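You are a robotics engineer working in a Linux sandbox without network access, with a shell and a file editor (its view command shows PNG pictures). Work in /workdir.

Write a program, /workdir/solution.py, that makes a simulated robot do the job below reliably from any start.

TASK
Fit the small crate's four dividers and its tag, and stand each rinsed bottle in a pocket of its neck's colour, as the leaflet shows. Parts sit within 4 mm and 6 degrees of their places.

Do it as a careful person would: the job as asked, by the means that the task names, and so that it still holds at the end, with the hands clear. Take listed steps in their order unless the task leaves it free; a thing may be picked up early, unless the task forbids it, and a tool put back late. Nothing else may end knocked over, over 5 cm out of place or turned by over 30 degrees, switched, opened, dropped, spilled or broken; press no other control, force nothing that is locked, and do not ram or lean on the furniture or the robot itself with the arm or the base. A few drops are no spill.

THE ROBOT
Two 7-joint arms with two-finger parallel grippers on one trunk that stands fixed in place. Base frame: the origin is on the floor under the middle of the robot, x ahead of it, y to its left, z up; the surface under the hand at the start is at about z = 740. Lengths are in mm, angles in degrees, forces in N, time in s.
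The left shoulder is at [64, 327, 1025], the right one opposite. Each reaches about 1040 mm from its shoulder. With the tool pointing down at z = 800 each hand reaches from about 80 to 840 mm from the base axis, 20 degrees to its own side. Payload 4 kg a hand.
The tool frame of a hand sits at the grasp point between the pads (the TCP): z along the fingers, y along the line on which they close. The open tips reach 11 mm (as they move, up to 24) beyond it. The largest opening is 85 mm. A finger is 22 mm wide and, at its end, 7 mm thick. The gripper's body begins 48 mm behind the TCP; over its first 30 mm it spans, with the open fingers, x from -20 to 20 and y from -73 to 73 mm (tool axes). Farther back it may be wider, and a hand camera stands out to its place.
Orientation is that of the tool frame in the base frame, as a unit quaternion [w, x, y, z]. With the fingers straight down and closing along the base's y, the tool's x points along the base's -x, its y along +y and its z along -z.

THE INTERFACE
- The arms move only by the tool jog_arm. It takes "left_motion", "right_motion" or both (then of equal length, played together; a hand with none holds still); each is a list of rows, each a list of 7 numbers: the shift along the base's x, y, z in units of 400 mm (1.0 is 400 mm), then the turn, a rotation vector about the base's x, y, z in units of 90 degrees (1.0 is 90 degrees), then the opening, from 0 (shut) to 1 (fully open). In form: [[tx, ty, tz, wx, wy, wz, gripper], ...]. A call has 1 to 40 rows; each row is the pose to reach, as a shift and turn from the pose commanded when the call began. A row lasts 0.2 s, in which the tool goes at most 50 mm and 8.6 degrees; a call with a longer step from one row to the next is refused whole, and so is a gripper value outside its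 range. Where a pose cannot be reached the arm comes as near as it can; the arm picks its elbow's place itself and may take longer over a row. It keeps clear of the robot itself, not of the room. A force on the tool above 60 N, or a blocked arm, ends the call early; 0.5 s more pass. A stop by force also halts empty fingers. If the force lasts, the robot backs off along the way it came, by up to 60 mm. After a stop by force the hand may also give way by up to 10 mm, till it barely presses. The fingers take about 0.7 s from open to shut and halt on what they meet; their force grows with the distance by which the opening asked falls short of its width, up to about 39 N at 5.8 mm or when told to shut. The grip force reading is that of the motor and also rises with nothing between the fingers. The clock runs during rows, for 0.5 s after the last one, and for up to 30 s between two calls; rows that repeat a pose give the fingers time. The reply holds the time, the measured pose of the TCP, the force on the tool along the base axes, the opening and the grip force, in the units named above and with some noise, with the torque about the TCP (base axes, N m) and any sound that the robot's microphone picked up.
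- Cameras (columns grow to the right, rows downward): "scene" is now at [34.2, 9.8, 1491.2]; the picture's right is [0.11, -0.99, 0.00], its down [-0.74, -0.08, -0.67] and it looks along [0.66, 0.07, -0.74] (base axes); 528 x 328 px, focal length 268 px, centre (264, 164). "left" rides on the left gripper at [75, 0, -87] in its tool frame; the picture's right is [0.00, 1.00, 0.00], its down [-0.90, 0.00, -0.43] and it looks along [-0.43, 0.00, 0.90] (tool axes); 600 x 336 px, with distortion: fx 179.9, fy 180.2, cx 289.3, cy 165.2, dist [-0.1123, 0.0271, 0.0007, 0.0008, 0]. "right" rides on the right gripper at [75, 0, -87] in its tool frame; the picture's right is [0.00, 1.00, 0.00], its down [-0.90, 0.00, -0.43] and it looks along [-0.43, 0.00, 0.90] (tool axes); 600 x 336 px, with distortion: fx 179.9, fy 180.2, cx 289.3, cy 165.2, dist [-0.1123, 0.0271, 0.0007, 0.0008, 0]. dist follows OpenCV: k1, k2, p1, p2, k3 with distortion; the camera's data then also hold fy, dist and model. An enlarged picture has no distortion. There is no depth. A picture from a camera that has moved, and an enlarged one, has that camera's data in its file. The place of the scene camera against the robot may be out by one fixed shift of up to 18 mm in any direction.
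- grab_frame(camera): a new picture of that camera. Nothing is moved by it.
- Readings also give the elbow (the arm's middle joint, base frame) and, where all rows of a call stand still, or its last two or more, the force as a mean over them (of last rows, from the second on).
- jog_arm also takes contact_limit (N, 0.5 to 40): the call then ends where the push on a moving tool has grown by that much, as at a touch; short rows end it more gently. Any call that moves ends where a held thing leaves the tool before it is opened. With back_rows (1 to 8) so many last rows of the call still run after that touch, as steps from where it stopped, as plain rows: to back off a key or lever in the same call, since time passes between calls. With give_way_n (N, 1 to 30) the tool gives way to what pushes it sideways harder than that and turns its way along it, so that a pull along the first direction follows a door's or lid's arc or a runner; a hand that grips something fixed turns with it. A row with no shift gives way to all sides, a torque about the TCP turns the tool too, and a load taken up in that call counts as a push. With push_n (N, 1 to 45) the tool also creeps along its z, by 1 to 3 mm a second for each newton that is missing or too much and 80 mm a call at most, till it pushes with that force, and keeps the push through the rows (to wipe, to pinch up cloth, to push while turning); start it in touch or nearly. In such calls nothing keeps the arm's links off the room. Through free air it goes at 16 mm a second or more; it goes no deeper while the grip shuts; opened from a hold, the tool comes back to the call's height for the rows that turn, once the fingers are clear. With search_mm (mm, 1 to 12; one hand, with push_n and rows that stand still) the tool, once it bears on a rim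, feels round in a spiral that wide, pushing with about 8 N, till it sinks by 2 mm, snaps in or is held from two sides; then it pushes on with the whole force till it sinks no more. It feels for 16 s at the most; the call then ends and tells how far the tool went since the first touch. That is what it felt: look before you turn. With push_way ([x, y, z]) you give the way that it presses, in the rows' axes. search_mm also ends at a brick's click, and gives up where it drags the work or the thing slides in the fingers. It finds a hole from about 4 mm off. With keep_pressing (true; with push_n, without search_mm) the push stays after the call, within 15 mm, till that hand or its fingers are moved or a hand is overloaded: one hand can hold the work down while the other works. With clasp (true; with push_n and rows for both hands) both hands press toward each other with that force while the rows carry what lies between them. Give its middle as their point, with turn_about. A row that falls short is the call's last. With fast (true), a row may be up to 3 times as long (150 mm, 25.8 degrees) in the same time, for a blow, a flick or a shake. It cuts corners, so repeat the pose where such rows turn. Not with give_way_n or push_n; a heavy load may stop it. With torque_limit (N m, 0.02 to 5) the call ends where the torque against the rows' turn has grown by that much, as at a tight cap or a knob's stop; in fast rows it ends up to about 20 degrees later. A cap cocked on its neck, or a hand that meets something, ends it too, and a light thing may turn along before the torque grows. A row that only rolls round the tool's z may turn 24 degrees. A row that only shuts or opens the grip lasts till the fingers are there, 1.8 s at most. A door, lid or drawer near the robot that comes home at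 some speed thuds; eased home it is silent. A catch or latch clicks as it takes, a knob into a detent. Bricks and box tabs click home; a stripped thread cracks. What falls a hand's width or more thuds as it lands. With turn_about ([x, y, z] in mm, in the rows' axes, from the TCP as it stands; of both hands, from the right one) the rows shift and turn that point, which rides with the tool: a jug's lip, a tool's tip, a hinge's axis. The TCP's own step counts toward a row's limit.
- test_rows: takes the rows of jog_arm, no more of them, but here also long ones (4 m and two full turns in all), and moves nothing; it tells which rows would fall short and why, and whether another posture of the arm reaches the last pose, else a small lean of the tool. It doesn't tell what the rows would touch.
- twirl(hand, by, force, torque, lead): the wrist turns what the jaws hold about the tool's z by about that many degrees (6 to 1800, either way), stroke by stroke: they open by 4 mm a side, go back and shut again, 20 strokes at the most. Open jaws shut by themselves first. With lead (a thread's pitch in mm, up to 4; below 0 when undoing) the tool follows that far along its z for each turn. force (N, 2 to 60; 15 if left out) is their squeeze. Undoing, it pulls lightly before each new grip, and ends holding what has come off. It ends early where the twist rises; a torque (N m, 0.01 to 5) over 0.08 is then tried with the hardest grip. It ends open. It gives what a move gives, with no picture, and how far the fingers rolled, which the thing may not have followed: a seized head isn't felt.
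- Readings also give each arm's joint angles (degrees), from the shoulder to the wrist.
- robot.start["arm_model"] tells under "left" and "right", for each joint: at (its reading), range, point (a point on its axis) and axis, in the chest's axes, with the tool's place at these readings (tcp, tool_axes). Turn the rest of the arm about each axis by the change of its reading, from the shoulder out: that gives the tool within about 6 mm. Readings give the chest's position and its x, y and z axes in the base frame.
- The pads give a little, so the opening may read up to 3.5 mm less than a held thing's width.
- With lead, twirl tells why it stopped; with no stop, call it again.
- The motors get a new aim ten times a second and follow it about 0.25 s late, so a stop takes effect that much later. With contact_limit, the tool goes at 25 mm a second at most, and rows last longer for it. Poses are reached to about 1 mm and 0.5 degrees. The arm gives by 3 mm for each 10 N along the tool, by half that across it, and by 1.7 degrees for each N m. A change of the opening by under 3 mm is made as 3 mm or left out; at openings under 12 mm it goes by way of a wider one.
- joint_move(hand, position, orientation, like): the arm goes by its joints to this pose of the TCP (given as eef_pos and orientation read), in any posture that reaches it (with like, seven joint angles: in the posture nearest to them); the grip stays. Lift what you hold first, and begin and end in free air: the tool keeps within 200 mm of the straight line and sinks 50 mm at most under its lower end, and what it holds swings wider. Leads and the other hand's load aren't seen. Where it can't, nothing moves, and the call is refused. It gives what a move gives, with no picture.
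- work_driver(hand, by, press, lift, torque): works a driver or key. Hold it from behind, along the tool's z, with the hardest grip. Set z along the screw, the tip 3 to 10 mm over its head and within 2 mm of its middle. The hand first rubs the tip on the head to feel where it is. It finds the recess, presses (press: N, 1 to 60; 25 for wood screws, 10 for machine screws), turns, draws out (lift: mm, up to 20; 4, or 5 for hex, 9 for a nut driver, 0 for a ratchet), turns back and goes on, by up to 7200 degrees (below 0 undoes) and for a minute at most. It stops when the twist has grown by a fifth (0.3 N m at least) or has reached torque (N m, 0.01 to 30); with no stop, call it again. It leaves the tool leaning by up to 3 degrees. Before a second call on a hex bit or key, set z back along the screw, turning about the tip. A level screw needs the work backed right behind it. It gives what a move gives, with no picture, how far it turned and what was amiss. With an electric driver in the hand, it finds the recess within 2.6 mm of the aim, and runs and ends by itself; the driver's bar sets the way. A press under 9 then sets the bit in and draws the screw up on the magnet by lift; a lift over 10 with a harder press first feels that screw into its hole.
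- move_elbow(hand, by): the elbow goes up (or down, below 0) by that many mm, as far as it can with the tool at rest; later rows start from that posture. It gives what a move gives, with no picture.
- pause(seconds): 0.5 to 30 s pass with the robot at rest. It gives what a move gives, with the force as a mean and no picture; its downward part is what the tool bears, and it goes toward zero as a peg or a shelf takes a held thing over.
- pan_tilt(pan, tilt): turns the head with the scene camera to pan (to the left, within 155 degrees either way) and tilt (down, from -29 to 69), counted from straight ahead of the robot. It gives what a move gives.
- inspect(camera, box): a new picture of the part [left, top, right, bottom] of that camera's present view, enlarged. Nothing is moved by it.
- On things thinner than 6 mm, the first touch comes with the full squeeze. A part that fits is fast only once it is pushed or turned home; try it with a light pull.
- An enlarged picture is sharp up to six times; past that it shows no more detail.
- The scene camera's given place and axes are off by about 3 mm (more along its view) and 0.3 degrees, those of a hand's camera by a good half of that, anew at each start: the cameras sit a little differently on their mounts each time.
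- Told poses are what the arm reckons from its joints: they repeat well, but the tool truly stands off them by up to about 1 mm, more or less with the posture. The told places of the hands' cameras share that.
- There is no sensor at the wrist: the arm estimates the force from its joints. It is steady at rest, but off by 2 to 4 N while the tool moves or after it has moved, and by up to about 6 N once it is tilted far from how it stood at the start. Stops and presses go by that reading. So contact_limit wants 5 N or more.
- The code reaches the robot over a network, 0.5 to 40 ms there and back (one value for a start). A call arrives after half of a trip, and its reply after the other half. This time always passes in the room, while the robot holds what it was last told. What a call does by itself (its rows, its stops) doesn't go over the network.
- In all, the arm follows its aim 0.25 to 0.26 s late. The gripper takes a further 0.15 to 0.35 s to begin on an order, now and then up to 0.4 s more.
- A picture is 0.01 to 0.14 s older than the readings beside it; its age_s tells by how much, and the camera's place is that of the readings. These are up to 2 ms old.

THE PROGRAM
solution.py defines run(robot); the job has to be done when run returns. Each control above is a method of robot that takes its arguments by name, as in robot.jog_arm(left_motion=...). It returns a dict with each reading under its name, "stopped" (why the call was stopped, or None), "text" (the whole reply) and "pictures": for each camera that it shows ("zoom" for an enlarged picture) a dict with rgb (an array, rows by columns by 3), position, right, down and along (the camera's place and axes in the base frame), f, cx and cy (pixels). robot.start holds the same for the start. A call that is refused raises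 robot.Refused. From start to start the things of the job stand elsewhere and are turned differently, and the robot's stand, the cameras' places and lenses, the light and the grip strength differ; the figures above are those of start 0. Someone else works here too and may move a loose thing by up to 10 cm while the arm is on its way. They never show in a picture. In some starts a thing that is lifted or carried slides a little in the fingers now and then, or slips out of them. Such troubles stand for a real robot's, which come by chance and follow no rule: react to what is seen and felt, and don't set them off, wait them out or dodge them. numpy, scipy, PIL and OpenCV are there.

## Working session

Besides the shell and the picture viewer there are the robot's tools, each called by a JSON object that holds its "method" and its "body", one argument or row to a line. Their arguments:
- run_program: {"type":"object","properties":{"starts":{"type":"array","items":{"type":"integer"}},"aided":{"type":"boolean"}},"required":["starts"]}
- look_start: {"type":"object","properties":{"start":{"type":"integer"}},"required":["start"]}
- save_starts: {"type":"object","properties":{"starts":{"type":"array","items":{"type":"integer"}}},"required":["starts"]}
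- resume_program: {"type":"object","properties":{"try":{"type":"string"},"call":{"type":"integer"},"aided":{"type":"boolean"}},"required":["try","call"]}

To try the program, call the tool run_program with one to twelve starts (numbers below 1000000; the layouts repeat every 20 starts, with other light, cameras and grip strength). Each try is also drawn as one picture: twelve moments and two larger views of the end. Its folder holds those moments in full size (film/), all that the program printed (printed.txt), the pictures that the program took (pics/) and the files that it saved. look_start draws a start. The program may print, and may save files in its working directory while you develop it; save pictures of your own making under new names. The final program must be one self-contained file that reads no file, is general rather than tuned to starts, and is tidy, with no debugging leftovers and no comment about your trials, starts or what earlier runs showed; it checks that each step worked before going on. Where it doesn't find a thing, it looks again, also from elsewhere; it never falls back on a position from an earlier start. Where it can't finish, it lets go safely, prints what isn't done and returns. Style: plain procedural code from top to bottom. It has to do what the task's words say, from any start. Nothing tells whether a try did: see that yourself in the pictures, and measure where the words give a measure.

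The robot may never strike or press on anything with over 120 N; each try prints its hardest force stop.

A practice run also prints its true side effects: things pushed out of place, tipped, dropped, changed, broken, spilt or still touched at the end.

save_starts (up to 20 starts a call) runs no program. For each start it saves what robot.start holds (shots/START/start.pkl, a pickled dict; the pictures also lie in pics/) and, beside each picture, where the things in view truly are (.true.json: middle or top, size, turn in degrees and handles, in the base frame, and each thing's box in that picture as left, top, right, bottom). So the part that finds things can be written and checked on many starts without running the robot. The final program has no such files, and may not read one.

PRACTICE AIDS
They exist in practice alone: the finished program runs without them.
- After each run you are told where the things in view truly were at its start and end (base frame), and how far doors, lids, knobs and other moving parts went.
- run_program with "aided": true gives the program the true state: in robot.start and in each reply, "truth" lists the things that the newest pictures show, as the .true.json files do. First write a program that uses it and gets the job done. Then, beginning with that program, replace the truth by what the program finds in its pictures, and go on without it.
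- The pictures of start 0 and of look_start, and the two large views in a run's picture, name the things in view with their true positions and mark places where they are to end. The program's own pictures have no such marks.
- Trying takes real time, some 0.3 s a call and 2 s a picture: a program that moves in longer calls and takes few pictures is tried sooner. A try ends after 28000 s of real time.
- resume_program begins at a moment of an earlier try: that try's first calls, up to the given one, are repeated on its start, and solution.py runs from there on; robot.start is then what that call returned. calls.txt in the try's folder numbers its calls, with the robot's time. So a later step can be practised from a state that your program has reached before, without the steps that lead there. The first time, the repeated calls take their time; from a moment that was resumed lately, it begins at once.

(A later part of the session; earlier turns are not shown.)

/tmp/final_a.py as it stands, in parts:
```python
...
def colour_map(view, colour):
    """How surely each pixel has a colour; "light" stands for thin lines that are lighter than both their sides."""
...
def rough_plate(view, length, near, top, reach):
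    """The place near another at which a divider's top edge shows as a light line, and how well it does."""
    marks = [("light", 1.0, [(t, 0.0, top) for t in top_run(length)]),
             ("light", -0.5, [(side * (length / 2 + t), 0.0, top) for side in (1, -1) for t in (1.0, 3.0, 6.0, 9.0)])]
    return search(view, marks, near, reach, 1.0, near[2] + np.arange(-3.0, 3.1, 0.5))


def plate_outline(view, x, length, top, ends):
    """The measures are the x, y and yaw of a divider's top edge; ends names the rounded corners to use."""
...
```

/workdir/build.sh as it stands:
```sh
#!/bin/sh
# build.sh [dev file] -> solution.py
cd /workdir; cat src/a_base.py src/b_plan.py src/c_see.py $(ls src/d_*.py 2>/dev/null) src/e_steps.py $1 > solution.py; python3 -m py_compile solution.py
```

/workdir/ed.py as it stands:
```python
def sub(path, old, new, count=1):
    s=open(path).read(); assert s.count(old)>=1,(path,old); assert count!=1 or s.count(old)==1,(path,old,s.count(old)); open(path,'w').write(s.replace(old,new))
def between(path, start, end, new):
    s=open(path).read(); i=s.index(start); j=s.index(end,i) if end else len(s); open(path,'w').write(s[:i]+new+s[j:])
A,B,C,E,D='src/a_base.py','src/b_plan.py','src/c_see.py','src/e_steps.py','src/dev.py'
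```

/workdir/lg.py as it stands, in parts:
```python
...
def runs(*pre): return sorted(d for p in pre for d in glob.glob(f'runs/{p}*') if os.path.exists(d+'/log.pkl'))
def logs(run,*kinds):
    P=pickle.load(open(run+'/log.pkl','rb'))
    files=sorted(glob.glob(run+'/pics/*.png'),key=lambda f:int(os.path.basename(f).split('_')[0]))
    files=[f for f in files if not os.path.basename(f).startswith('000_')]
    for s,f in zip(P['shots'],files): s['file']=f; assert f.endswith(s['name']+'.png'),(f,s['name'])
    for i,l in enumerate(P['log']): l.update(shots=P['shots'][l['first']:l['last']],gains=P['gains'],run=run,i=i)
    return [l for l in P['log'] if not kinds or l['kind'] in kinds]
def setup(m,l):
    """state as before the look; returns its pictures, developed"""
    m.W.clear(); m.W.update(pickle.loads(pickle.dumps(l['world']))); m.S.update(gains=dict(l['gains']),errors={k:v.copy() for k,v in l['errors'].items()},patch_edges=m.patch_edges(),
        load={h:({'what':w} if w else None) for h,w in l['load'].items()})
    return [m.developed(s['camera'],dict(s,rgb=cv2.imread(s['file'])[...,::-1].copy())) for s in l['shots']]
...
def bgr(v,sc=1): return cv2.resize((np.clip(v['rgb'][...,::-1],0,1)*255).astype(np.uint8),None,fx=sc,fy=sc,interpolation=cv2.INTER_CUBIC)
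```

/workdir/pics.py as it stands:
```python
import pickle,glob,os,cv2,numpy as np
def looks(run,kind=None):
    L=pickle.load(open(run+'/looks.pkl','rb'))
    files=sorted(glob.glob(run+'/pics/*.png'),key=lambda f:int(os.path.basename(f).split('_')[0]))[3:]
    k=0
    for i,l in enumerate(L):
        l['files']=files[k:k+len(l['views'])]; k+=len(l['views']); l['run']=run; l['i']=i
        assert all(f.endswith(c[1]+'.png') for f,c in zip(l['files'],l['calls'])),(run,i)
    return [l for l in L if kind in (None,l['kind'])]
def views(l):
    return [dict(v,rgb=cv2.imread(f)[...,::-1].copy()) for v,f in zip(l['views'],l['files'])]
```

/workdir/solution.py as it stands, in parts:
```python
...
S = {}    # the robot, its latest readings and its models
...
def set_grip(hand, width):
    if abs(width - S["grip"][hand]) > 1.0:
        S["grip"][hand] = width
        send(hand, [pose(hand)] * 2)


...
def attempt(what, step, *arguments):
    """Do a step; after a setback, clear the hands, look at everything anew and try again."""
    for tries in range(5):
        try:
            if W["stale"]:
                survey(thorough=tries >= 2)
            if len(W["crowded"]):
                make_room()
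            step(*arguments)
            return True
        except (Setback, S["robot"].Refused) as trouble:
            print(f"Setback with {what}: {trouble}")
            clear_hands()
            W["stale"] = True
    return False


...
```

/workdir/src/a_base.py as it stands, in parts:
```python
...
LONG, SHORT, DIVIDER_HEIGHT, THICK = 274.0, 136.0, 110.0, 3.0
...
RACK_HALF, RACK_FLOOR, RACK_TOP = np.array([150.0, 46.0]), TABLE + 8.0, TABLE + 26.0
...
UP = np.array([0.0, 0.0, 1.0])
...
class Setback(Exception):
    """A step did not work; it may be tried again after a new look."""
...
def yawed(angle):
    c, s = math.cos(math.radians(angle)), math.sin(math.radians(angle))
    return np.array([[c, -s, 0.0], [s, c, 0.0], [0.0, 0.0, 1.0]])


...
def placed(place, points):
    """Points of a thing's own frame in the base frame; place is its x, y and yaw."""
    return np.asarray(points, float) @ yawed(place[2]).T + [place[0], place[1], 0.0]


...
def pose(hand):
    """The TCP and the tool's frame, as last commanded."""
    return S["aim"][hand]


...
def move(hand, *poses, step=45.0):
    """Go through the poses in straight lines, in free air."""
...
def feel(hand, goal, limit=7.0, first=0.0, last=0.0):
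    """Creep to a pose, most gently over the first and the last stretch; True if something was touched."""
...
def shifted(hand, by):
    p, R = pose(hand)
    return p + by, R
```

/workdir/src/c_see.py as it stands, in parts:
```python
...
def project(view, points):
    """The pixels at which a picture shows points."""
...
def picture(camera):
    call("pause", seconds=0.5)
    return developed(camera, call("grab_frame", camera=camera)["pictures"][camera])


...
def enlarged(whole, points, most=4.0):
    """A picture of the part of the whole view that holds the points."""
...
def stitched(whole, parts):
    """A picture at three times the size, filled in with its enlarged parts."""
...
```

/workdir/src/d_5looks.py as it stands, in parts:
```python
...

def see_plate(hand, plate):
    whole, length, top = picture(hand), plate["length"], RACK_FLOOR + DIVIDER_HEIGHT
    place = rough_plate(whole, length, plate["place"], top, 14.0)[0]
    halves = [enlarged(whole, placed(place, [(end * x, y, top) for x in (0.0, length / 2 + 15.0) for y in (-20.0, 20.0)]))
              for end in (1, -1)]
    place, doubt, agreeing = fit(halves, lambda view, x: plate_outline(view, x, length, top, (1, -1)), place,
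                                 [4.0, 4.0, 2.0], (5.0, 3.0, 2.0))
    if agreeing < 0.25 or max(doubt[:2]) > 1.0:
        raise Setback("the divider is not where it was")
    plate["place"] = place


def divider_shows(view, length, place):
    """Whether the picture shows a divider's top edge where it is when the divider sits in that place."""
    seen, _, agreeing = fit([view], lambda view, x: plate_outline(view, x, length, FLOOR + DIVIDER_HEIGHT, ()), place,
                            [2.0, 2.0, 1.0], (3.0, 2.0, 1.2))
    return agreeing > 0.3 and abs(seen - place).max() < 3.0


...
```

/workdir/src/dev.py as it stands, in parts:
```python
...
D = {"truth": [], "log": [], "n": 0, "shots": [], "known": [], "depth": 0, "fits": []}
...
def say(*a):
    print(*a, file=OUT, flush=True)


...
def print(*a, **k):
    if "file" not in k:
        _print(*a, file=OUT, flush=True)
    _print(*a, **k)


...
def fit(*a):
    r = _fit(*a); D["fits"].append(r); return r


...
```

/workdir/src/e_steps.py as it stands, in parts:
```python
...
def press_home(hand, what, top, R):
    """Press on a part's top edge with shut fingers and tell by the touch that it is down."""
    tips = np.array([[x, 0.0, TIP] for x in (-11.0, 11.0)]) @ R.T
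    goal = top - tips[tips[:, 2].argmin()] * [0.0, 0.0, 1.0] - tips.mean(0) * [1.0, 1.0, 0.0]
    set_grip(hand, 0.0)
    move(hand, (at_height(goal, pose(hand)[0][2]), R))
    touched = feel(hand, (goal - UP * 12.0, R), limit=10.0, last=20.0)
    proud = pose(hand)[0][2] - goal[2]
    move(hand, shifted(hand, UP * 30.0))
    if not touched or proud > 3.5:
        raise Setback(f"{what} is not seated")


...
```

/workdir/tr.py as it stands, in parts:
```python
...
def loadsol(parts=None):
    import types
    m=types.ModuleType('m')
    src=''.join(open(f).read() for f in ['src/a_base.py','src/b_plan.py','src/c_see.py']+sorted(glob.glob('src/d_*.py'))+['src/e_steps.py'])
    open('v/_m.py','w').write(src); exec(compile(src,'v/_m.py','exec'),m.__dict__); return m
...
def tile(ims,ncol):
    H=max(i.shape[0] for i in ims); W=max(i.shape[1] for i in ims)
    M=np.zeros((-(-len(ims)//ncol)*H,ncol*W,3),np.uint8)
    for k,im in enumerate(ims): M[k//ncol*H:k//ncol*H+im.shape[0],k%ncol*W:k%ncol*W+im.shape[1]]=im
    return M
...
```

```bash
cd /workdir && export OMP_NUM_THREADS=1 && cat tr.py | head -40 && python3 - <<'E'
from lg import *
m=loadsol()
ls=logs('runs/015_start159','see_plate')
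ims=[]
for l in ls[1:3]:
    vs=setup(m,l)
    print(l['args'][1], [s['file'] for s in l['shots']])
    ims+= [cv2.resize(bgr(v),(600,336)) for v in vs]
cv2.imwrite('v/a.png',np.vstack([np.hstack(ims[:3]),np.hstack(ims[3:])]))
E
```

```text
"""truth helpers for offline work"""
import glob, numpy as np, cv2, pickle, importlib.util
from pics import *
np.set_printoptions(precision=2,suppress=True,linewidth=200)
def loadsol(parts=None):
    import types
    m=types.ModuleType('m')
    src=''.join(open(f).read() for f in ['src/a_base.py','src/b_plan.py','src/c_see.py']+sorted(glob.glob('src/d_*.py'))+['src/e_steps.py'])
    open('v/_m.py','w').write(src); exec(compile(src,'v/_m.py','exec'),m.__dict__); return m
def named(l,n): return [t for t in l['truth'] if t['name']==n]
def tcrate(l):
    t=named(l,'small crate')[0]; a=np.radians(t['yaw'])
    return np.array([t['centre'][0]-4.5*np.cos(a),t['centre'][1]-4.5*np.sin(a),t['yaw']])
def runs(*pre): return sorted(d for p in pre for d in glob.glob(f'runs/{p}*') if os.path.exists(d+'/looks.pkl'))
def reset(m,r):
    m.S.update(gains={},errors={c:np.zeros(6) for c in ('scene','left','right')}); m.S['patch_edges']=m.patch_edges()
    l=looks(r,'survey')[0]
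    for v,c in zip(views(l),l['calls']):
        if c[1]!='zoom': m.developed(c[1],v)
def dev(m,l):
    out=[]; cam=None
    for v,c in zip(views(l),l['calls']):
        if c[1]!='zoom': cam=c[1]
        out.append(m.developed(cam,v))
    return out
def draw(m,v,P,col=(255,255,255),im=None,sc=1):
    if im is None: im=cv2.resize((np.clip(v['rgb'][...,::-1],0,1)*255).astype(np.uint8),None,fx=sc,fy=sc,interpolation=cv2.INTER_CUBIC)
    for u in m.project(v,P).reshape(-1,2): cv2.circle(im,tuple(np.clip(np.rint((u*sc-.5)*16),-1e6,1e6).astype(int).tolist()),16,col,-1,cv2.LINE_AA,4)
    return im
def tile(ims,ncol):
    H=max(i.shape[0] for i in ims); W=max(i.shape[1] for i in ims)
    M=np.zeros((-(-len(ims)//ncol)*H,ncol*W,3),np.uint8)
    for k,im in enumerate(ims): M[k//ncol*H:k//ncol*H+im.shape[0],k%ncol*W:k%ncol*W+im.shape[1]]=im
    return M
def pano(m,l):
    V=dev(m,l); return m.stitched(V[0],V[1:10])
def alltruth(l):
    n=int(l['run'].split('start')[1])%20; T=list(l['truth'])
    st=pickle.load(open(glob.glob(f'runs/01[12]_start{100+n}')[0]+'/looks.pkl','rb'))[0]['start_truth']
    return T+[t for t in st if t['name'] in('small tub','divider rack') and not any(u['name']==t['name'] for u in T)]
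{'length': 136.0, 'place': array([438.94,  32.51, -96.5 ]), 'slot': (136.0, 80.0, 0.0)} ['runs/015_start159/pics/112_left.png', 'runs/015_start159/pics/113_zoom.png', 'runs/015_start159/pics/114_zoom.png']
{'length': 136.0, 'place': array([437.94,  30.51, -96.5 ]), 'slot': (136.0, 80.0, 0.0)} ['runs/015_start159/pics/134_left.png', 'runs/015_start159/pics/135_zoom.png', 'runs/015_start159/pics/136_zoom.png']
```

View /workdir/v/a.png

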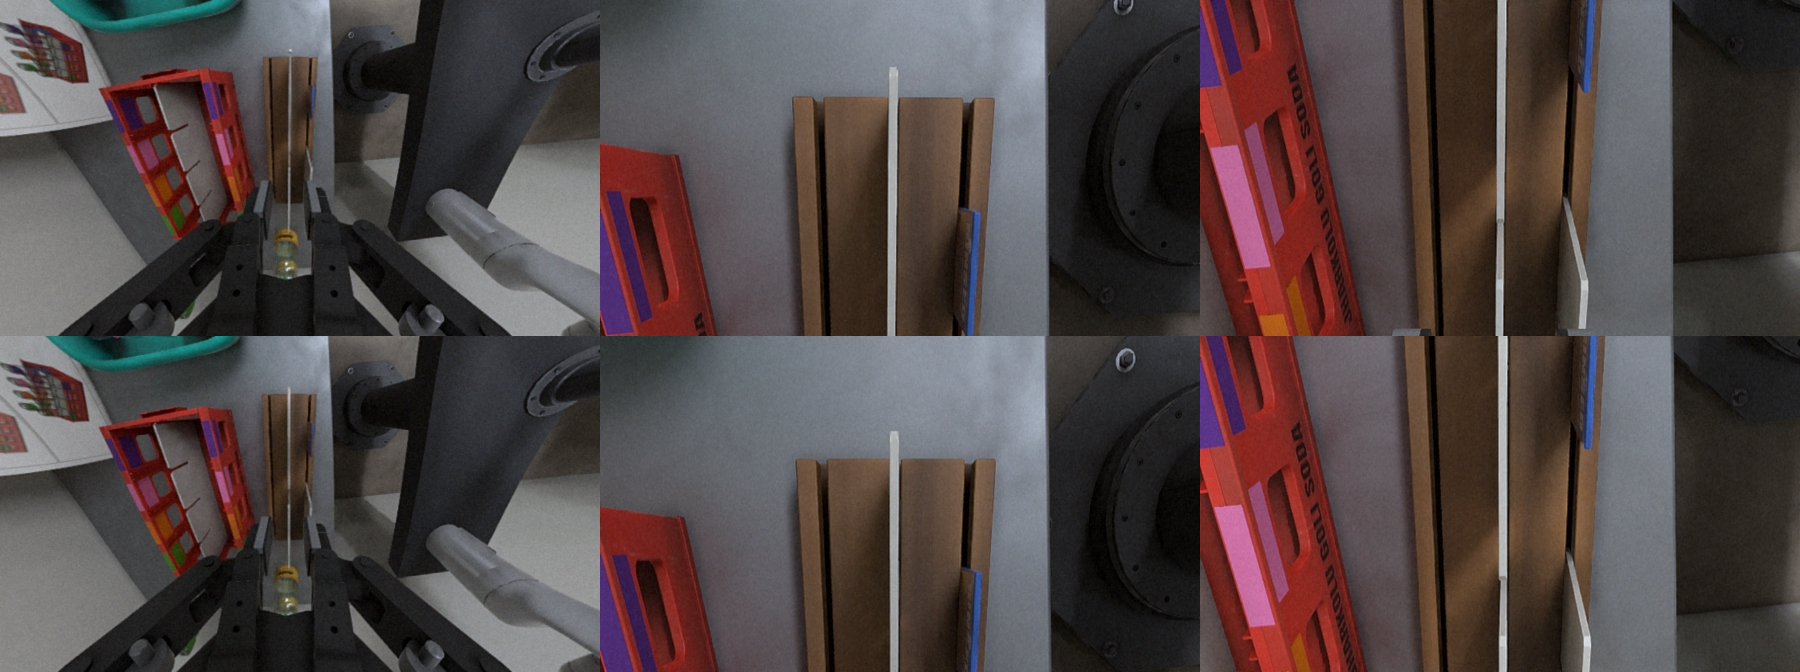

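```bash
cd /workdir && export OMP_NUM_THREADS=1 && python3 - <<'E'
from lg import *
m=loadsol()
ls=logs('runs/015_start159','see_plate')
ims=[]
for l in ls[1:3]:
    vs=setup(m,l); p=l['args'][1]; top=858.
    r=m.rough_plate(vs[0],136.,p['place'],top,14.); print('rough',r)
    x=m.fit(vs[1:],lambda v,x:m.plate_outline(v,x,136.,top,(1,-1)),r[0],[4,4,2.],(5.,3.,2.)); print(x)
    x2=m.fit(vs[1:],lambda v,x:m.plate_outline(v,x,136.,top,(1,-1)),p['place'],[4,4,2.],(5.,3.,2.)); print(x2)
    x2=m.fit(vs[1:],lambda v,x:m.plate_outline(v,x,136.,top,(1,-1)),r[0],[8,8,2.],(10.,5.,3.,2.)); print(x2)
# all see_plate looks: rough vs final along the plate
import itertools
for run in runs('014','015'):
    out=[]
    for l in logs(run,'see_plate'):
        vs=setup(m,l); p=l['args'][1]; L=p['length']
        if len(vs)<3: continue
        r=m.rough_plate(vs[0],L,p['place'],top,14.)
        x=m.fit(vs[1:],lambda v,x:m.plate_outline(v,x,L,top,(1,-1)),r[0],[4,4,2.],(5.,3.,2.))
        x2=m.fit(vs[1:],lambda v,x:m.plate_outline(v,x,L,top,(1,-1)),r[0],[8,8,2.],(10.,5.,3.,2.))
        e=m.yawed(x[0][2])[:2,0]
        out.append(f"{(r[0]-x[0])[:2]@e:5.1f} {(p['place']-x[0])[:2]@e:5.1f} {(x2[0]-x[0])[:2]@e:5.1f} |")
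    print(run[-3:],*out)
E
```

```text
rough (array([438.94,  40.51, -98.5 ]), np.float32(0.88565123))
(array([438.77,  40.53, -96.64]), array([0.47, 3.97, 0.11]), np.float64(0.5))
(array([437.86,  32.79, -96.65]), array([0.07, 0.19, 0.11]), np.float64(0.5416666666666666))
(array([438.77,  40.53, -96.64]), array([0.93, 7.95, 0.11]), np.float64(0.5))
rough (array([438.94,  32.51, -98.5 ]), np.float32(0.95453167))
(array([438.21,  32.62, -96.67]), array([0.07, 0.19, 0.11]), np.float64(0.5416666666666666))
(array([438.21,  32.62, -96.66]), array([0.07, 0.19, 0.11]), np.float64(0.5416666666666666))
(array([438.21,  32.63, -96.67]), array([0.07, 0.19, 0.11]), np.float64(0.5416666666666666))
121  -2.8   0.1   0.0 |  -0.1   1.0  -0.0 |   0.4  -0.6  -0.0 |   0.0  -1.1   0.0 |
123   0.7   1.9  -0.0 |   0.8   1.4  -0.0 |  -0.3   7.7  -0.0 |   0.6   5.3  -0.0 |
124   0.1  -1.9   0.0 |   0.4  -0.6  -0.0 |  -0.1  -1.1   0.0 |  -0.4  -1.4   0.0 |
126  -0.5   1.5   0.0 |   1.8  -0.2  -0.0 |  -0.9   2.1   0.0 |  -3.0   0.9   0.0 |
127   0.3   1.3  -0.0 |   2.0  -2.0  -0.0 |   0.0   2.0  -0.0 |  -2.4  -0.4   0.0 |
128  -0.5   1.9   0.0 |  -0.8  -0.4  -0.0 |   1.2   1.4  -0.0 |   0.3   1.5   0.0 |
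129   0.6   0.6   0.0 |   0.5   1.5  -0.0 |  -0.0  13.9   0.0 |   0.0  14.0   0.0 |   0.0  14.0  -0.0 |  -0.0  13.9  -0.0 |   0.0  11.9   0.0 |
130   1.6  -1.4  -0.0 |   0.0  13.9  -0.0 |   0.9   1.9  -0.0 |   0.0  13.9  -0.0 |   0.0  12.9  -0.0 |  -0.0  13.9  -0.0 |   0.0  13.9  -0.0 |  -0.0  13.0   0.4 |
131   0.6  -0.4  -0.0 |  -0.1   0.8  -0.0 |   0.0  11.3   0.0 |   0.0  11.2   0.0 |   0.0  14.3   0.0 |   0.0  14.3  -0.0 |   0.0  14.3   0.0 |
132   0.4   0.5   0.0 |   1.2   0.3  -0.0 |  -0.5   0.6   0.0 |  -2.0  -1.9   0.0 |
133  -1.9   1.2   0.0 |  -0.4  -2.4   0.0 |   0.6   1.6   0.0 |   1.9   0.9  -0.0 |
134  -0.1  -2.2  -0.0 |  -0.3  -1.3   0.0 |   0.2  -2.8  -0.0 |   0.5  -1.5  -0.0 |
140  -0.1   3.9  -0.0 |   0.6   4.6  -0.0 |   0.9   3.9  -0.0 |   1.8   4.9  -0.0 |
142  -0.7   1.2  -0.0 |   1.6  -0.9  -0.0 |   0.4   1.4  -0.0 |   0.2   1.2  -0.0 |
143   0.7  -1.2  -0.0 |   1.0   0.7  -0.0 |   0.8   0.2   0.0 |   1.7   2.0  -0.0 |
145  -0.0   1.0   0.0 |   2.0  -0.0  -0.0 |   0.2   1.2  -0.0 |   2.2   1.2   0.0 |
149   1.0  -0.0   0.0 |   1.7   0.7  -0.0 |   0.3   2.3   0.0 |  -3.1  -0.1   0.0 |
150  -0.9   0.1   0.0 |   0.3   0.3  -0.0 |   0.2   0.2  -0.0 |   1.3   1.3  -0.0 |
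151  -0.7   0.2   0.0 |   0.4  -0.6   0.0 |  -1.2   0.7   0.0 |  -3.4  -1.4   0.0 |
155  -0.1  -2.1  -0.0 |   0.8  -1.2  -0.0 |   0.4  -0.5   0.0 |   0.2  -0.7  -0.0 |
156   0.4   0.5   0.0 |   1.2   0.2  -0.0 |   0.1   0.1  -0.0 |   0.7  -0.3  -0.0 |
157  -0.4  -0.4   0.0 |   1.5  -0.5  -0.0 |   0.3   0.3  -0.0 |   0.3   0.3   0.0 |
158  -0.6   0.4   0.0 |   0.4  -0.7   0.0 |   0.5   1.5   0.0 |   0.2   0.2   0.0 |
159  -1.0   1.0   0.0 |  -0.0   7.9   0.0 |   0.0   2.1  -0.0 |   0.2   0.2  -0.0 |  -1.5   1.5   2.5 |
```

```bash
cd /workdir && python3 - <<'E'
from ed import *
L='src/d_5looks.py'
between(L,"def see_plate(hand, plate):","def divider_shows",'''def see_plate(hand, plate):
    whole, length, top = picture(hand), plate["length"], RACK_FLOOR + DIVIDER_HEIGHT
    rough = rough_plate(whole, length, plate["place"], top, 14.0)[0]
    halves = [enlarged(whole, placed(rough, [(end * x, y, top) for x in (0.0, length / 2 + 15.0) for y in (-20.0, 20.0)]))
              for end in (1, -1)]
    place, doubt, agreeing = max((fit(halves, lambda view, x: plate_outline(view, x, length, top, (1, -1)), start,
                                      [4.0, 4.0, 2.0], (5.0, 3.0, 2.0)) for start in (rough, plate["place"])),
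                                 key=lambda one: one[2])
    if agreeing < 0.25 or max(doubt[:2]) > 1.0:
        raise Setback("the divider is not where it was")
    plate["place"] = place


''')
sub(E,'''    touched = feel(hand, (goal - UP * 12.0, R), limit=10.0, last=20.0)
    proud = pose(hand)[0][2] - goal[2]
    move(hand, shifted(hand, UP * 30.0))
    if not touched or proud > 3.5:''','''    feel(hand, (goal - UP * 22.0, R), limit=10.0, last=30.0)
    proud = pose(hand)[0][2] - goal[2]
    move(hand, shifted(hand, UP * 30.0))
    if not -7.0 < proud < 3.5:''')
E
ls runs | wc -l; grep -H -E "left the fingers|left the tool|slid|slip" runs/*/printed.txt runs/*/log.txt 2>/dev/null | grep -v "TEXT" | cut -c1-220 | awk -F: '!s[$1 $2 $3]++' | head -50
```

```text
60
runs/013_start125/printed.txt:Setback with the long divider: stopped in row 6 (left hand): the held thing left the tool; the commanded pose is now the measured one
runs/014_start126/printed.txt:Setback with green bottle 1: stopped in row 5 (left hand): the held thing left the tool; the commanded pose is now the measured one
runs/014_start127/printed.txt:Setback with orange bottle 1: stopped in row 5 (left hand): the held thing left the tool; the commanded pose is now the measured one
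runs/013_start125/log.txt:  #73 t=83.0 jog l p=[377.5, 124.0, 975.3] F=[-0.8, 0.9, -0.3] M=[0.09, -0.22, -0.22] o=0.0 q=[6, 17, -34, 104, 10, 62, 46]  stopped in row 6 (left hand): the held thing left the tool; the comma
runs/013_start125/log.txt:Setback with the long divider: stopped in row 6 (left hand): the held thing left the tool; the commanded pose is now the measured one
runs/014_start126/log.txt:  #185 t=244.1 jog l p=[778.9, 280.1, 1075.1] F=[0.7, -1.2, -0.4] M=[0.23, -0.05, 0.05] o=26.9 q=[14, 40, 24, 52, -19, 64, 10]  stopped in row 5 (left hand): the held thing left the tool; the co
runs/014_start126/log.txt:Setback with green bottle 1: stopped in row 5 (left hand): the held thing left the tool; the commanded pose is now the measured one
runs/014_start127/log.txt:  #252 t=343.7 jog l p=[273.5, 287.3, 1073.0] F=[2.6, 0.7, -1.9] M=[-0.06, 0.25, 0.05] o=0.0 q=[10, -13, -1, 112, 0, 80, 1]  stopped in row 5 (left hand): the held thing left the tool; the comma
runs/014_start127/log.txt:Setback with orange bottle 1: stopped in row 5 (left hand): the held thing left the tool; the commanded pose is now the measured one
```

```bash
cd /workdir && ls runs | tr '\n' ' '; echo; grep -h -o -E "^Setback.{0,110}" runs/0{0,1}*/printed.txt | sed -E 's/(green|orange|pink|purple)/C/g; s/[0-9]+/N/g' | sort | uniq -c | sort -rn | head -30; grep -l -i "left the" runs/*/*.txt | tr '\n' ' '; ls runs/015_start149; head -5 runs/015_start149/calls.txt; grep -h "^HELD" runs/014*/log.txt | awk '{print $2,$3}' | sort | uniq -c
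```

```text
002_start1 003_start0 004_start7 005_start0 006_start7 007_start1 007_start7 008_start1 008_start7 009_start1 010_start20 010_start23 010_start33 010_start36 011_start100 011_start101 011_start102 011_start103 011_start104 011_start105 011_start106 011_start107 011_start108 011_start109 011_start110 011_start111 012_start112 012_start113 012_start114 012_start115 012_start116 012_start117 012_start118 012_start119 013_start122 013_start125 014_start121 014_start123 014_start124 014_start126 014_start127 014_start128 014_start129 014_start130 014_start131 014_start132 014_start133 014_start134 015_start140 015_start142 015_start143 015_start145 015_start149 015_start150 015_start151 015_start155 015_start156 015_start157 015_start158 015_start159 
     18 Setback with short divider N: the divider is not where it was
     11 Setback with short divider N: something is in the way of a short divider
      7 Setback with the tag: the tag is not seated
      5 Setback with the right camera: the crate has been moved
      5 Setback with the left camera: the crate has been moved
      4 Setback with the long divider: the long divider is not in the rack
      2 Setback with the long divider: the left hand has no clear way to the long divider
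      2 Setback with C bottle N: something is in the way of the lying C bottle
      1 Setback with the tag: the right hand fell short
      1 Setback with the long divider: stopped in row N (left hand): the held thing left the tool; the commanded pose is now 
      1 Setback with C bottle N: the crate is not where it was
      1 Setback with C bottle N: stopped in row N (left hand): the held thing left the tool; the commanded pose is now th
      1 Setback with C bottle N: stopped in row N (left hand): the held thing left the tool; the commanded pose is now t
runs/013_start122/log.txt runs/013_start125/log.txt runs/013_start125/printed.txt runs/014_start121/log.txt runs/014_start123/log.txt runs/014_start124/log.txt runs/014_start126/log.txt runs/014_start126/printed.txt runs/014_start127/log.txt runs/014_start127/printed.txt runs/014_start128/log.txt runs/014_start129/log.txt runs/014_start130/log.txt runs/014_start131/log.txt runs/014_start132/log.txt runs/014_start133/log.txt runs/014_start134/log.txt runs/015_start140/log.txt runs/015_start142/log.txt runs/015_start143/log.txt runs/015_start145/log.txt runs/015_start149/log.txt runs/015_start150/log.txt runs/015_start151/log.txt runs/015_start155/log.txt runs/015_start156/log.txt runs/015_start157/log.txt runs/015_start158/log.txt runs/015_start159/log.txt calls.txt
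film
film.png
log.pkl
log.txt
pics
printed.txt
solution.py
1 8.9 s joint_move
2 16.7 s joint_move
3 17.9 s pan_tilt
4 18.9 s pause
5 18.9 s grab_frame
      9 crate tag
     27 green-necked bottle
     12 long divider
      1 marble [533.0,
      1 marble [562.0,
      1 marble [576.0,
      1 marble [580.0,
      1 marble [638.0,
      1 marble [639.0,
      1 marble [640.0,
      1 marble [675.0,
      1 marble [687.0,
      1 marble [697.0,
      1 marble [702.0,
      1 marble [704.0,
      1 marble [711.0,
      1 marble [717.0,
      1 marble [728.0,
      1 marble [731.0,
      1 marble [738.0,
      1 marble [740.0,
      1 marble [744.0,
      1 marble [745.0,
      1 marble [756.0,
      1 marble [770.0,
     27 orange-necked bottle
     27 pink-necked bottle
     27 purple-necked bottle
     30 short divider
```

```bash
cd /workdir && python3 st.py 014 | grep -E "held|bottle"; grep -h "^HELD" runs/014*/log.txt | grep bottle | awk '{print}' | sed -E 's/.*\] [-0-9.]+ ([A-Za-z0-9.]+) \[(.*)\] call.*/\1 \2/' | awk '{printf "%s %.0f %.0f %.0f; ", $1,$2,$3,$4}' | cut -c1-2500; echo; python3 st.py 015
```

```text
bottle held     36 mean [0.37 0.45 1.49 0.97] sd [0.8  0.81 0.71 0.04] min [-1.9  -1.5   0.3   0.88] max [1.7 2.8 3.4 1. ] lowest in 127
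bottle lying    36 mean [ 0.3   0.41 -1.05  0.77] sd [1.96 0.66 0.75 0.07] min [-3.3  -1.5  -2.3   0.62] max [6.   1.6  1.1  0.91] lowest in 123
bottle placed  101 mean [ 0.05 -0.12  0.11  0.81] sd [0.67 0.82 0.09 0.1 ] min [-1.7  -2.6  -0.2   0.54] max [1.4 1.4 0.3 1. ] lowest in 128
bottle stand    38 mean [0.04 0.15 0.05 0.86] sd [0.7  0.76 0.07 0.1 ] min [-1.5  -1.4  -0.1   0.69] max [1.4 2.1 0.2 1. ] lowest in 126
held divider    42 mean [-3.71  0.03 46.71] sd [6.7  0.49 1.86] min [-20.5  -1.3  42.3] max [ 8.8  0.9 53. ] lowest in 130
held tag         9 mean [ 0.42 -0.21 35.83] sd [3.11 0.49 2.26] min [-3.1 -1.  34. ] max [ 4.9  0.4 40.8] lowest in 121
1 -23 -0 99; 0 10 0 4; 0 0 -1 104; 0 -24 0 99; 1 13 0 3; 1 -0 0 103; 0 -24 0 99; 0 12 -1 4; 1 -2 0 104; 1 -66 1 78; 0 12 0 3; 0 -25 0 99; 1 -64 2 78; 0 10 -1 4; 2 -26 0 100; 1 -45 0 90; 0 -14 0 4; 1 -24 0 102; 1 -44 0 92; 0 7 0 3; 1 -25 -1 102; 1 -44 0 91; 1 8 -0 2; 2 -27 -0 99; 0 1 -0 101; 0 12 0 3; 0 -1 -0 103; 0 -25 1 98; 0 12 0 4; 0 -2 0 103; 1 -65 1 78; 0 14 0 3; 0 0 -0 103; 0 0 -0 101; 0 14 0 3; 0 -0 -1 102; 0 -46 -0 91; 1 12 -0 2; 0 -27 -0 107; 1 -44 0 91; 0 12 -1 6; 0 -0 1 103; 0 -24 0 98; 0 13 -0 2; 0 0 -0 103; 0 -24 -0 99; 0 10 0 3; 0 -1 -1 103; 0 1 0 101; 0 13 0 2; 0 -25 -0 99; 0 -1 -0 101; 1 -12 -0 4; 1 -26 1 99; 0 0 -0 101; 0 11 -0 2; 0 -25 1 99; 0 -46 0 90; 1 11 -0 5; 1 -26 1 98; 0 -24 1 98; 0 12 -0 2; 0 0 0 108; 1 -65 -1 77; 1 -11 -0 4; 1 -25 2 101; 1 -44 1 91; 0 13 1 2; 0 -24 1 100; 1 -43 1 91; 0 14 -0 2; 0 -26 1 100; 1 -45 0 90; 0 13 -0 2; 0 -26 -1 99; 1 -46 -1 89; 1 -14 1 4; 1 -25 1 100; 0 -67 0 77; 0 13 0 3; 1 -25 0 99; 0 -65 -0 77; 0 13 -0 2; 1 -46 0 91; 1 -46 0 90; 0 13 -0 2; 0 -25 -0 100; 1 -45 -0 90; 0 13 0 3; 0 -24 -1 100; 1 -46 -1 90; 0 14 -0 2; 0 -25 -0 99; 1 -68 -2 78; 1 14 -0 2; 1 -24 1 100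; 1 -45 -0 90; 0 13 -0 2; 0 -25 1 99; 1 -44 0 91; 0 -13 -1 2; 0 -26 1 100; 1 -46 -0 90; 0 11 1 2; 0 -26 0 100; 1 -64 0 78; 0 10 0 1; 0 -25 1 99; 

calib           24 mean [ 0.54  4.71 10.75  0.87] sd [4.32 5.59 5.01 0.06] min [-6.3  -3.5   0.3   0.76] max [ 8.2  14.4  17.7   0.96] lowest in 155
divider         48 mean [ 0.01  0.03 -0.04  0.8 ] sd [0.31 0.37 0.29 0.1 ] min [-1.  -0.8 -1.3  0.6] max [1.  0.8 1.2 0.9] lowest in 140
plate           49 mean [0.11 0.28 0.1  0.54] sd [0.06 0.54 0.   0.04] min [0.1  0.2  0.1  0.44] max [0.5  4.   0.1  0.58] lowest in 150
```

```bash
cd /workdir && export OMP_NUM_THREADS=1 && grep -E "^(NEW|Setback|SURVEY|PLATE)" runs/013_start125/log.txt | cut -c1-150 | head -12; python3 - <<'E'
from lg import *
m=loadsol()
ls=logs('runs/013_start125','see_plate')
ims=[]
for l in ls[1:2]:
    vs=setup(m,l)
    ims+= [cv2.resize(bgr(v),(600,336)) for v in vs]
    ims+= [cv2.cvtColor((cv2.resize(m.colour_map(v,'light'),(600,336))*255).astype(np.uint8),cv2.COLOR_GRAY2BGR) for v in vs]
l=logs('runs/013_start125','survey')[2]
vs=setup(m,l); v=m.stitched(vs[0],vs[1:10]); u=m.project(v,[350,125,830]).astype(int)
ims.append(cv2.resize(bgr(v)[u[1]-112:u[1]+112,u[0]-200:u[0]+200],(600,336)))
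ims.append(cv2.cvtColor(cv2.resize((m.colour_map(v,'light')*255).astype(np.uint8)[u[1]-112:u[1]+112,u[0]-200:u[0]+200],(600,336)),cv2.COLOR_GRAY2BGR))
cv2.imwrite('v/a.png',tile(ims,3))
E
```

```text
SURVEY crate [ 515.4  126.7 -100. ] [-2.3 -5.9 -0. ] plates 4 tag [305.5  47.5 -90. ] scene [0.  4.6 5.5] bottles 8 grS[-5.9  2.9  0. ] puS[-5.5  3.8 
SURVEY crate [ 522.1  122.8 -100.1] [ 0.3  1.4 -0.1] plates 4 tag [312.5  44.  -90. ] scene [ 4.1 -0.5 10. ] bottles 8 grS[ 0.8 -1.   0. ] puS[ 1.1 -0
PLATE [ 0.9 -0.3  0.2] 0.50 [0.1 0.2 0.1]
Setback with the long divider: stopped in row 6 (left hand): the held thing left the tool; the commanded pose is now the measured one
NEW long divider [360.0, 123.0, 813.0] -90.0 20  call 79
SURVEY crate [ 521.2  122.7 -100. ] [ 0.6  0.5 -0. ] plates 3 tag [311.5  44.5 -90. ] scene [4.1 0.3 9.4] bottles 8 piS[ 0.6 -0.4  0. ] puS[ 0.1 -0.4 
Setback with the long divider: the long divider is not in the rack
SURVEY crate [ 521.2  122.7 -100. ] [ 0.6  0.5 -0. ] plates 3 tag [311.5  44.5 -90. ] scene [4.1 0.3 9.4] bottles 8 piS[ 0.5 -0.5  0. ] puS[ 0.1 -0.4 
Setback with the long divider: the long divider is not in the rack
SURVEY crate [ 521.2  122.7 -100. ] [ 0.6  0.5 -0. ] plates 3 tag [311.5  44.  -90. ] scene [4.1 0.3 9.4] bottles 8 piS[ 0.4 -0.4  0. ] orS[ 0.5 -1.4 
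Setback with the long divider: the long divider is not in the rack
SURVEY crate [ 521.2  122.7 -100. ] [ 0.6  0.5 -0. ] plates 3 tag [311.5  44.5 -90. ] scene [4.1 0.3 9.4] bottles 8 piS[ 0.4 -0.2  0. ] grS[-0.1 -1.  
```

View /workdir/v/a.png

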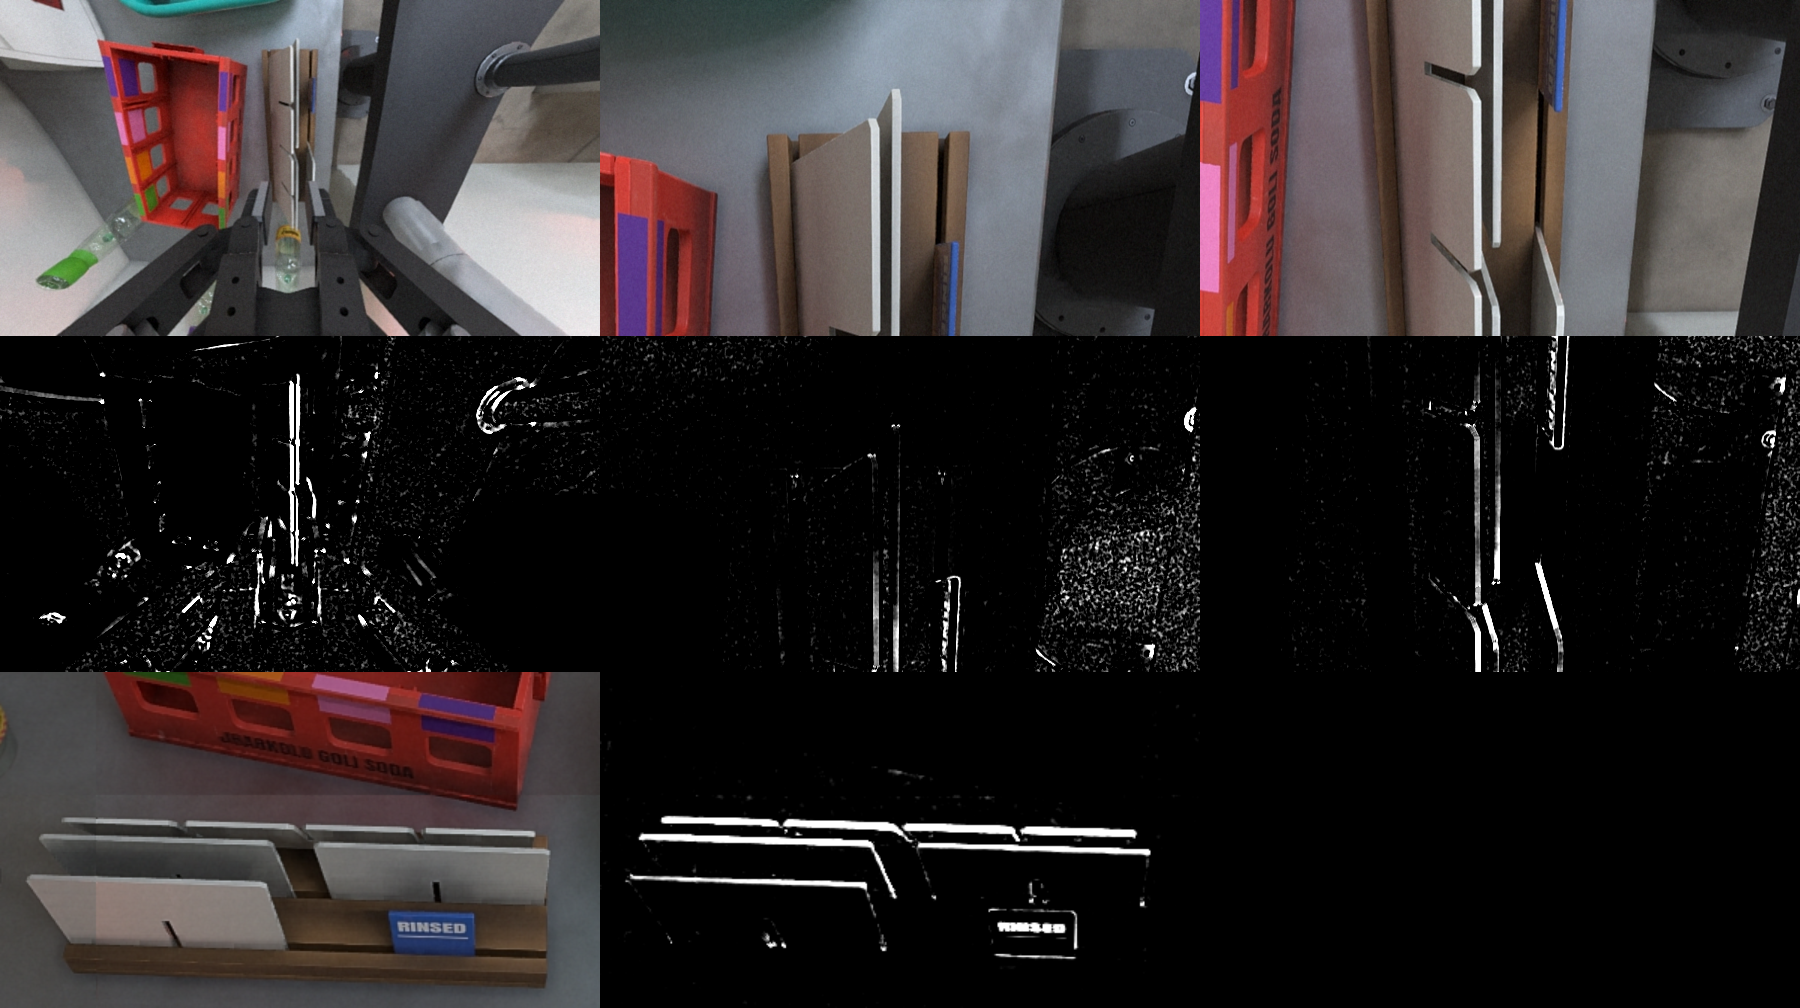

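```bash
cd /workdir && cat > src/drop.py <<'E'


# ======== practice: let dividers fall on the lift ========
import random
_carry = carry
D["dropped"] = set()


def carry(hand, *poses, **k):
    what = S["load"][hand]["what"]
    rng = random.Random(int(S["robot"].start["left_eef_pos"][0] * 10) + D["n"])
    key = D.get("step")
    skip = "long" in what and int(S["robot"].start["left_eef_pos"][0] * 10) % 2 and SKIP_LONG
    if "divider" in what and key not in D["dropped"] and not skip:
        D["dropped"].add(key)
        p, R = pose(hand)
        side = rng.choice((-1, 1)) * rng.uniform(0.6, 2.2)
        move(hand, (p + 30 * UP, R), (p + rng.uniform(50, 90) * UP + side * R[:, 1], R))
        say("DROP", what, round(side, 1), pose(hand)[0] - p)
        set_grip(hand, 14.0)
        move(hand, (p + 130 * UP, R))
        raise Setback("dropped for practice")
    return _carry(hand, *poses, **k)


SKIP_LONG = True
_attempt2 = attempt


def attempt(what, step, *a):
    D["step"] = what
    if "bottle" in what or "right camera" in what:
        return "camera" in what
    return _attempt2(what, step, *a)
E
cat src/dev.py src/drop.py > /tmp/devdrop.py && ./build.sh /tmp/devdrop.py && sed -i 's/for tries in range(5):/for tries in range(2):/' solution.py
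```

```text
(no output)
```

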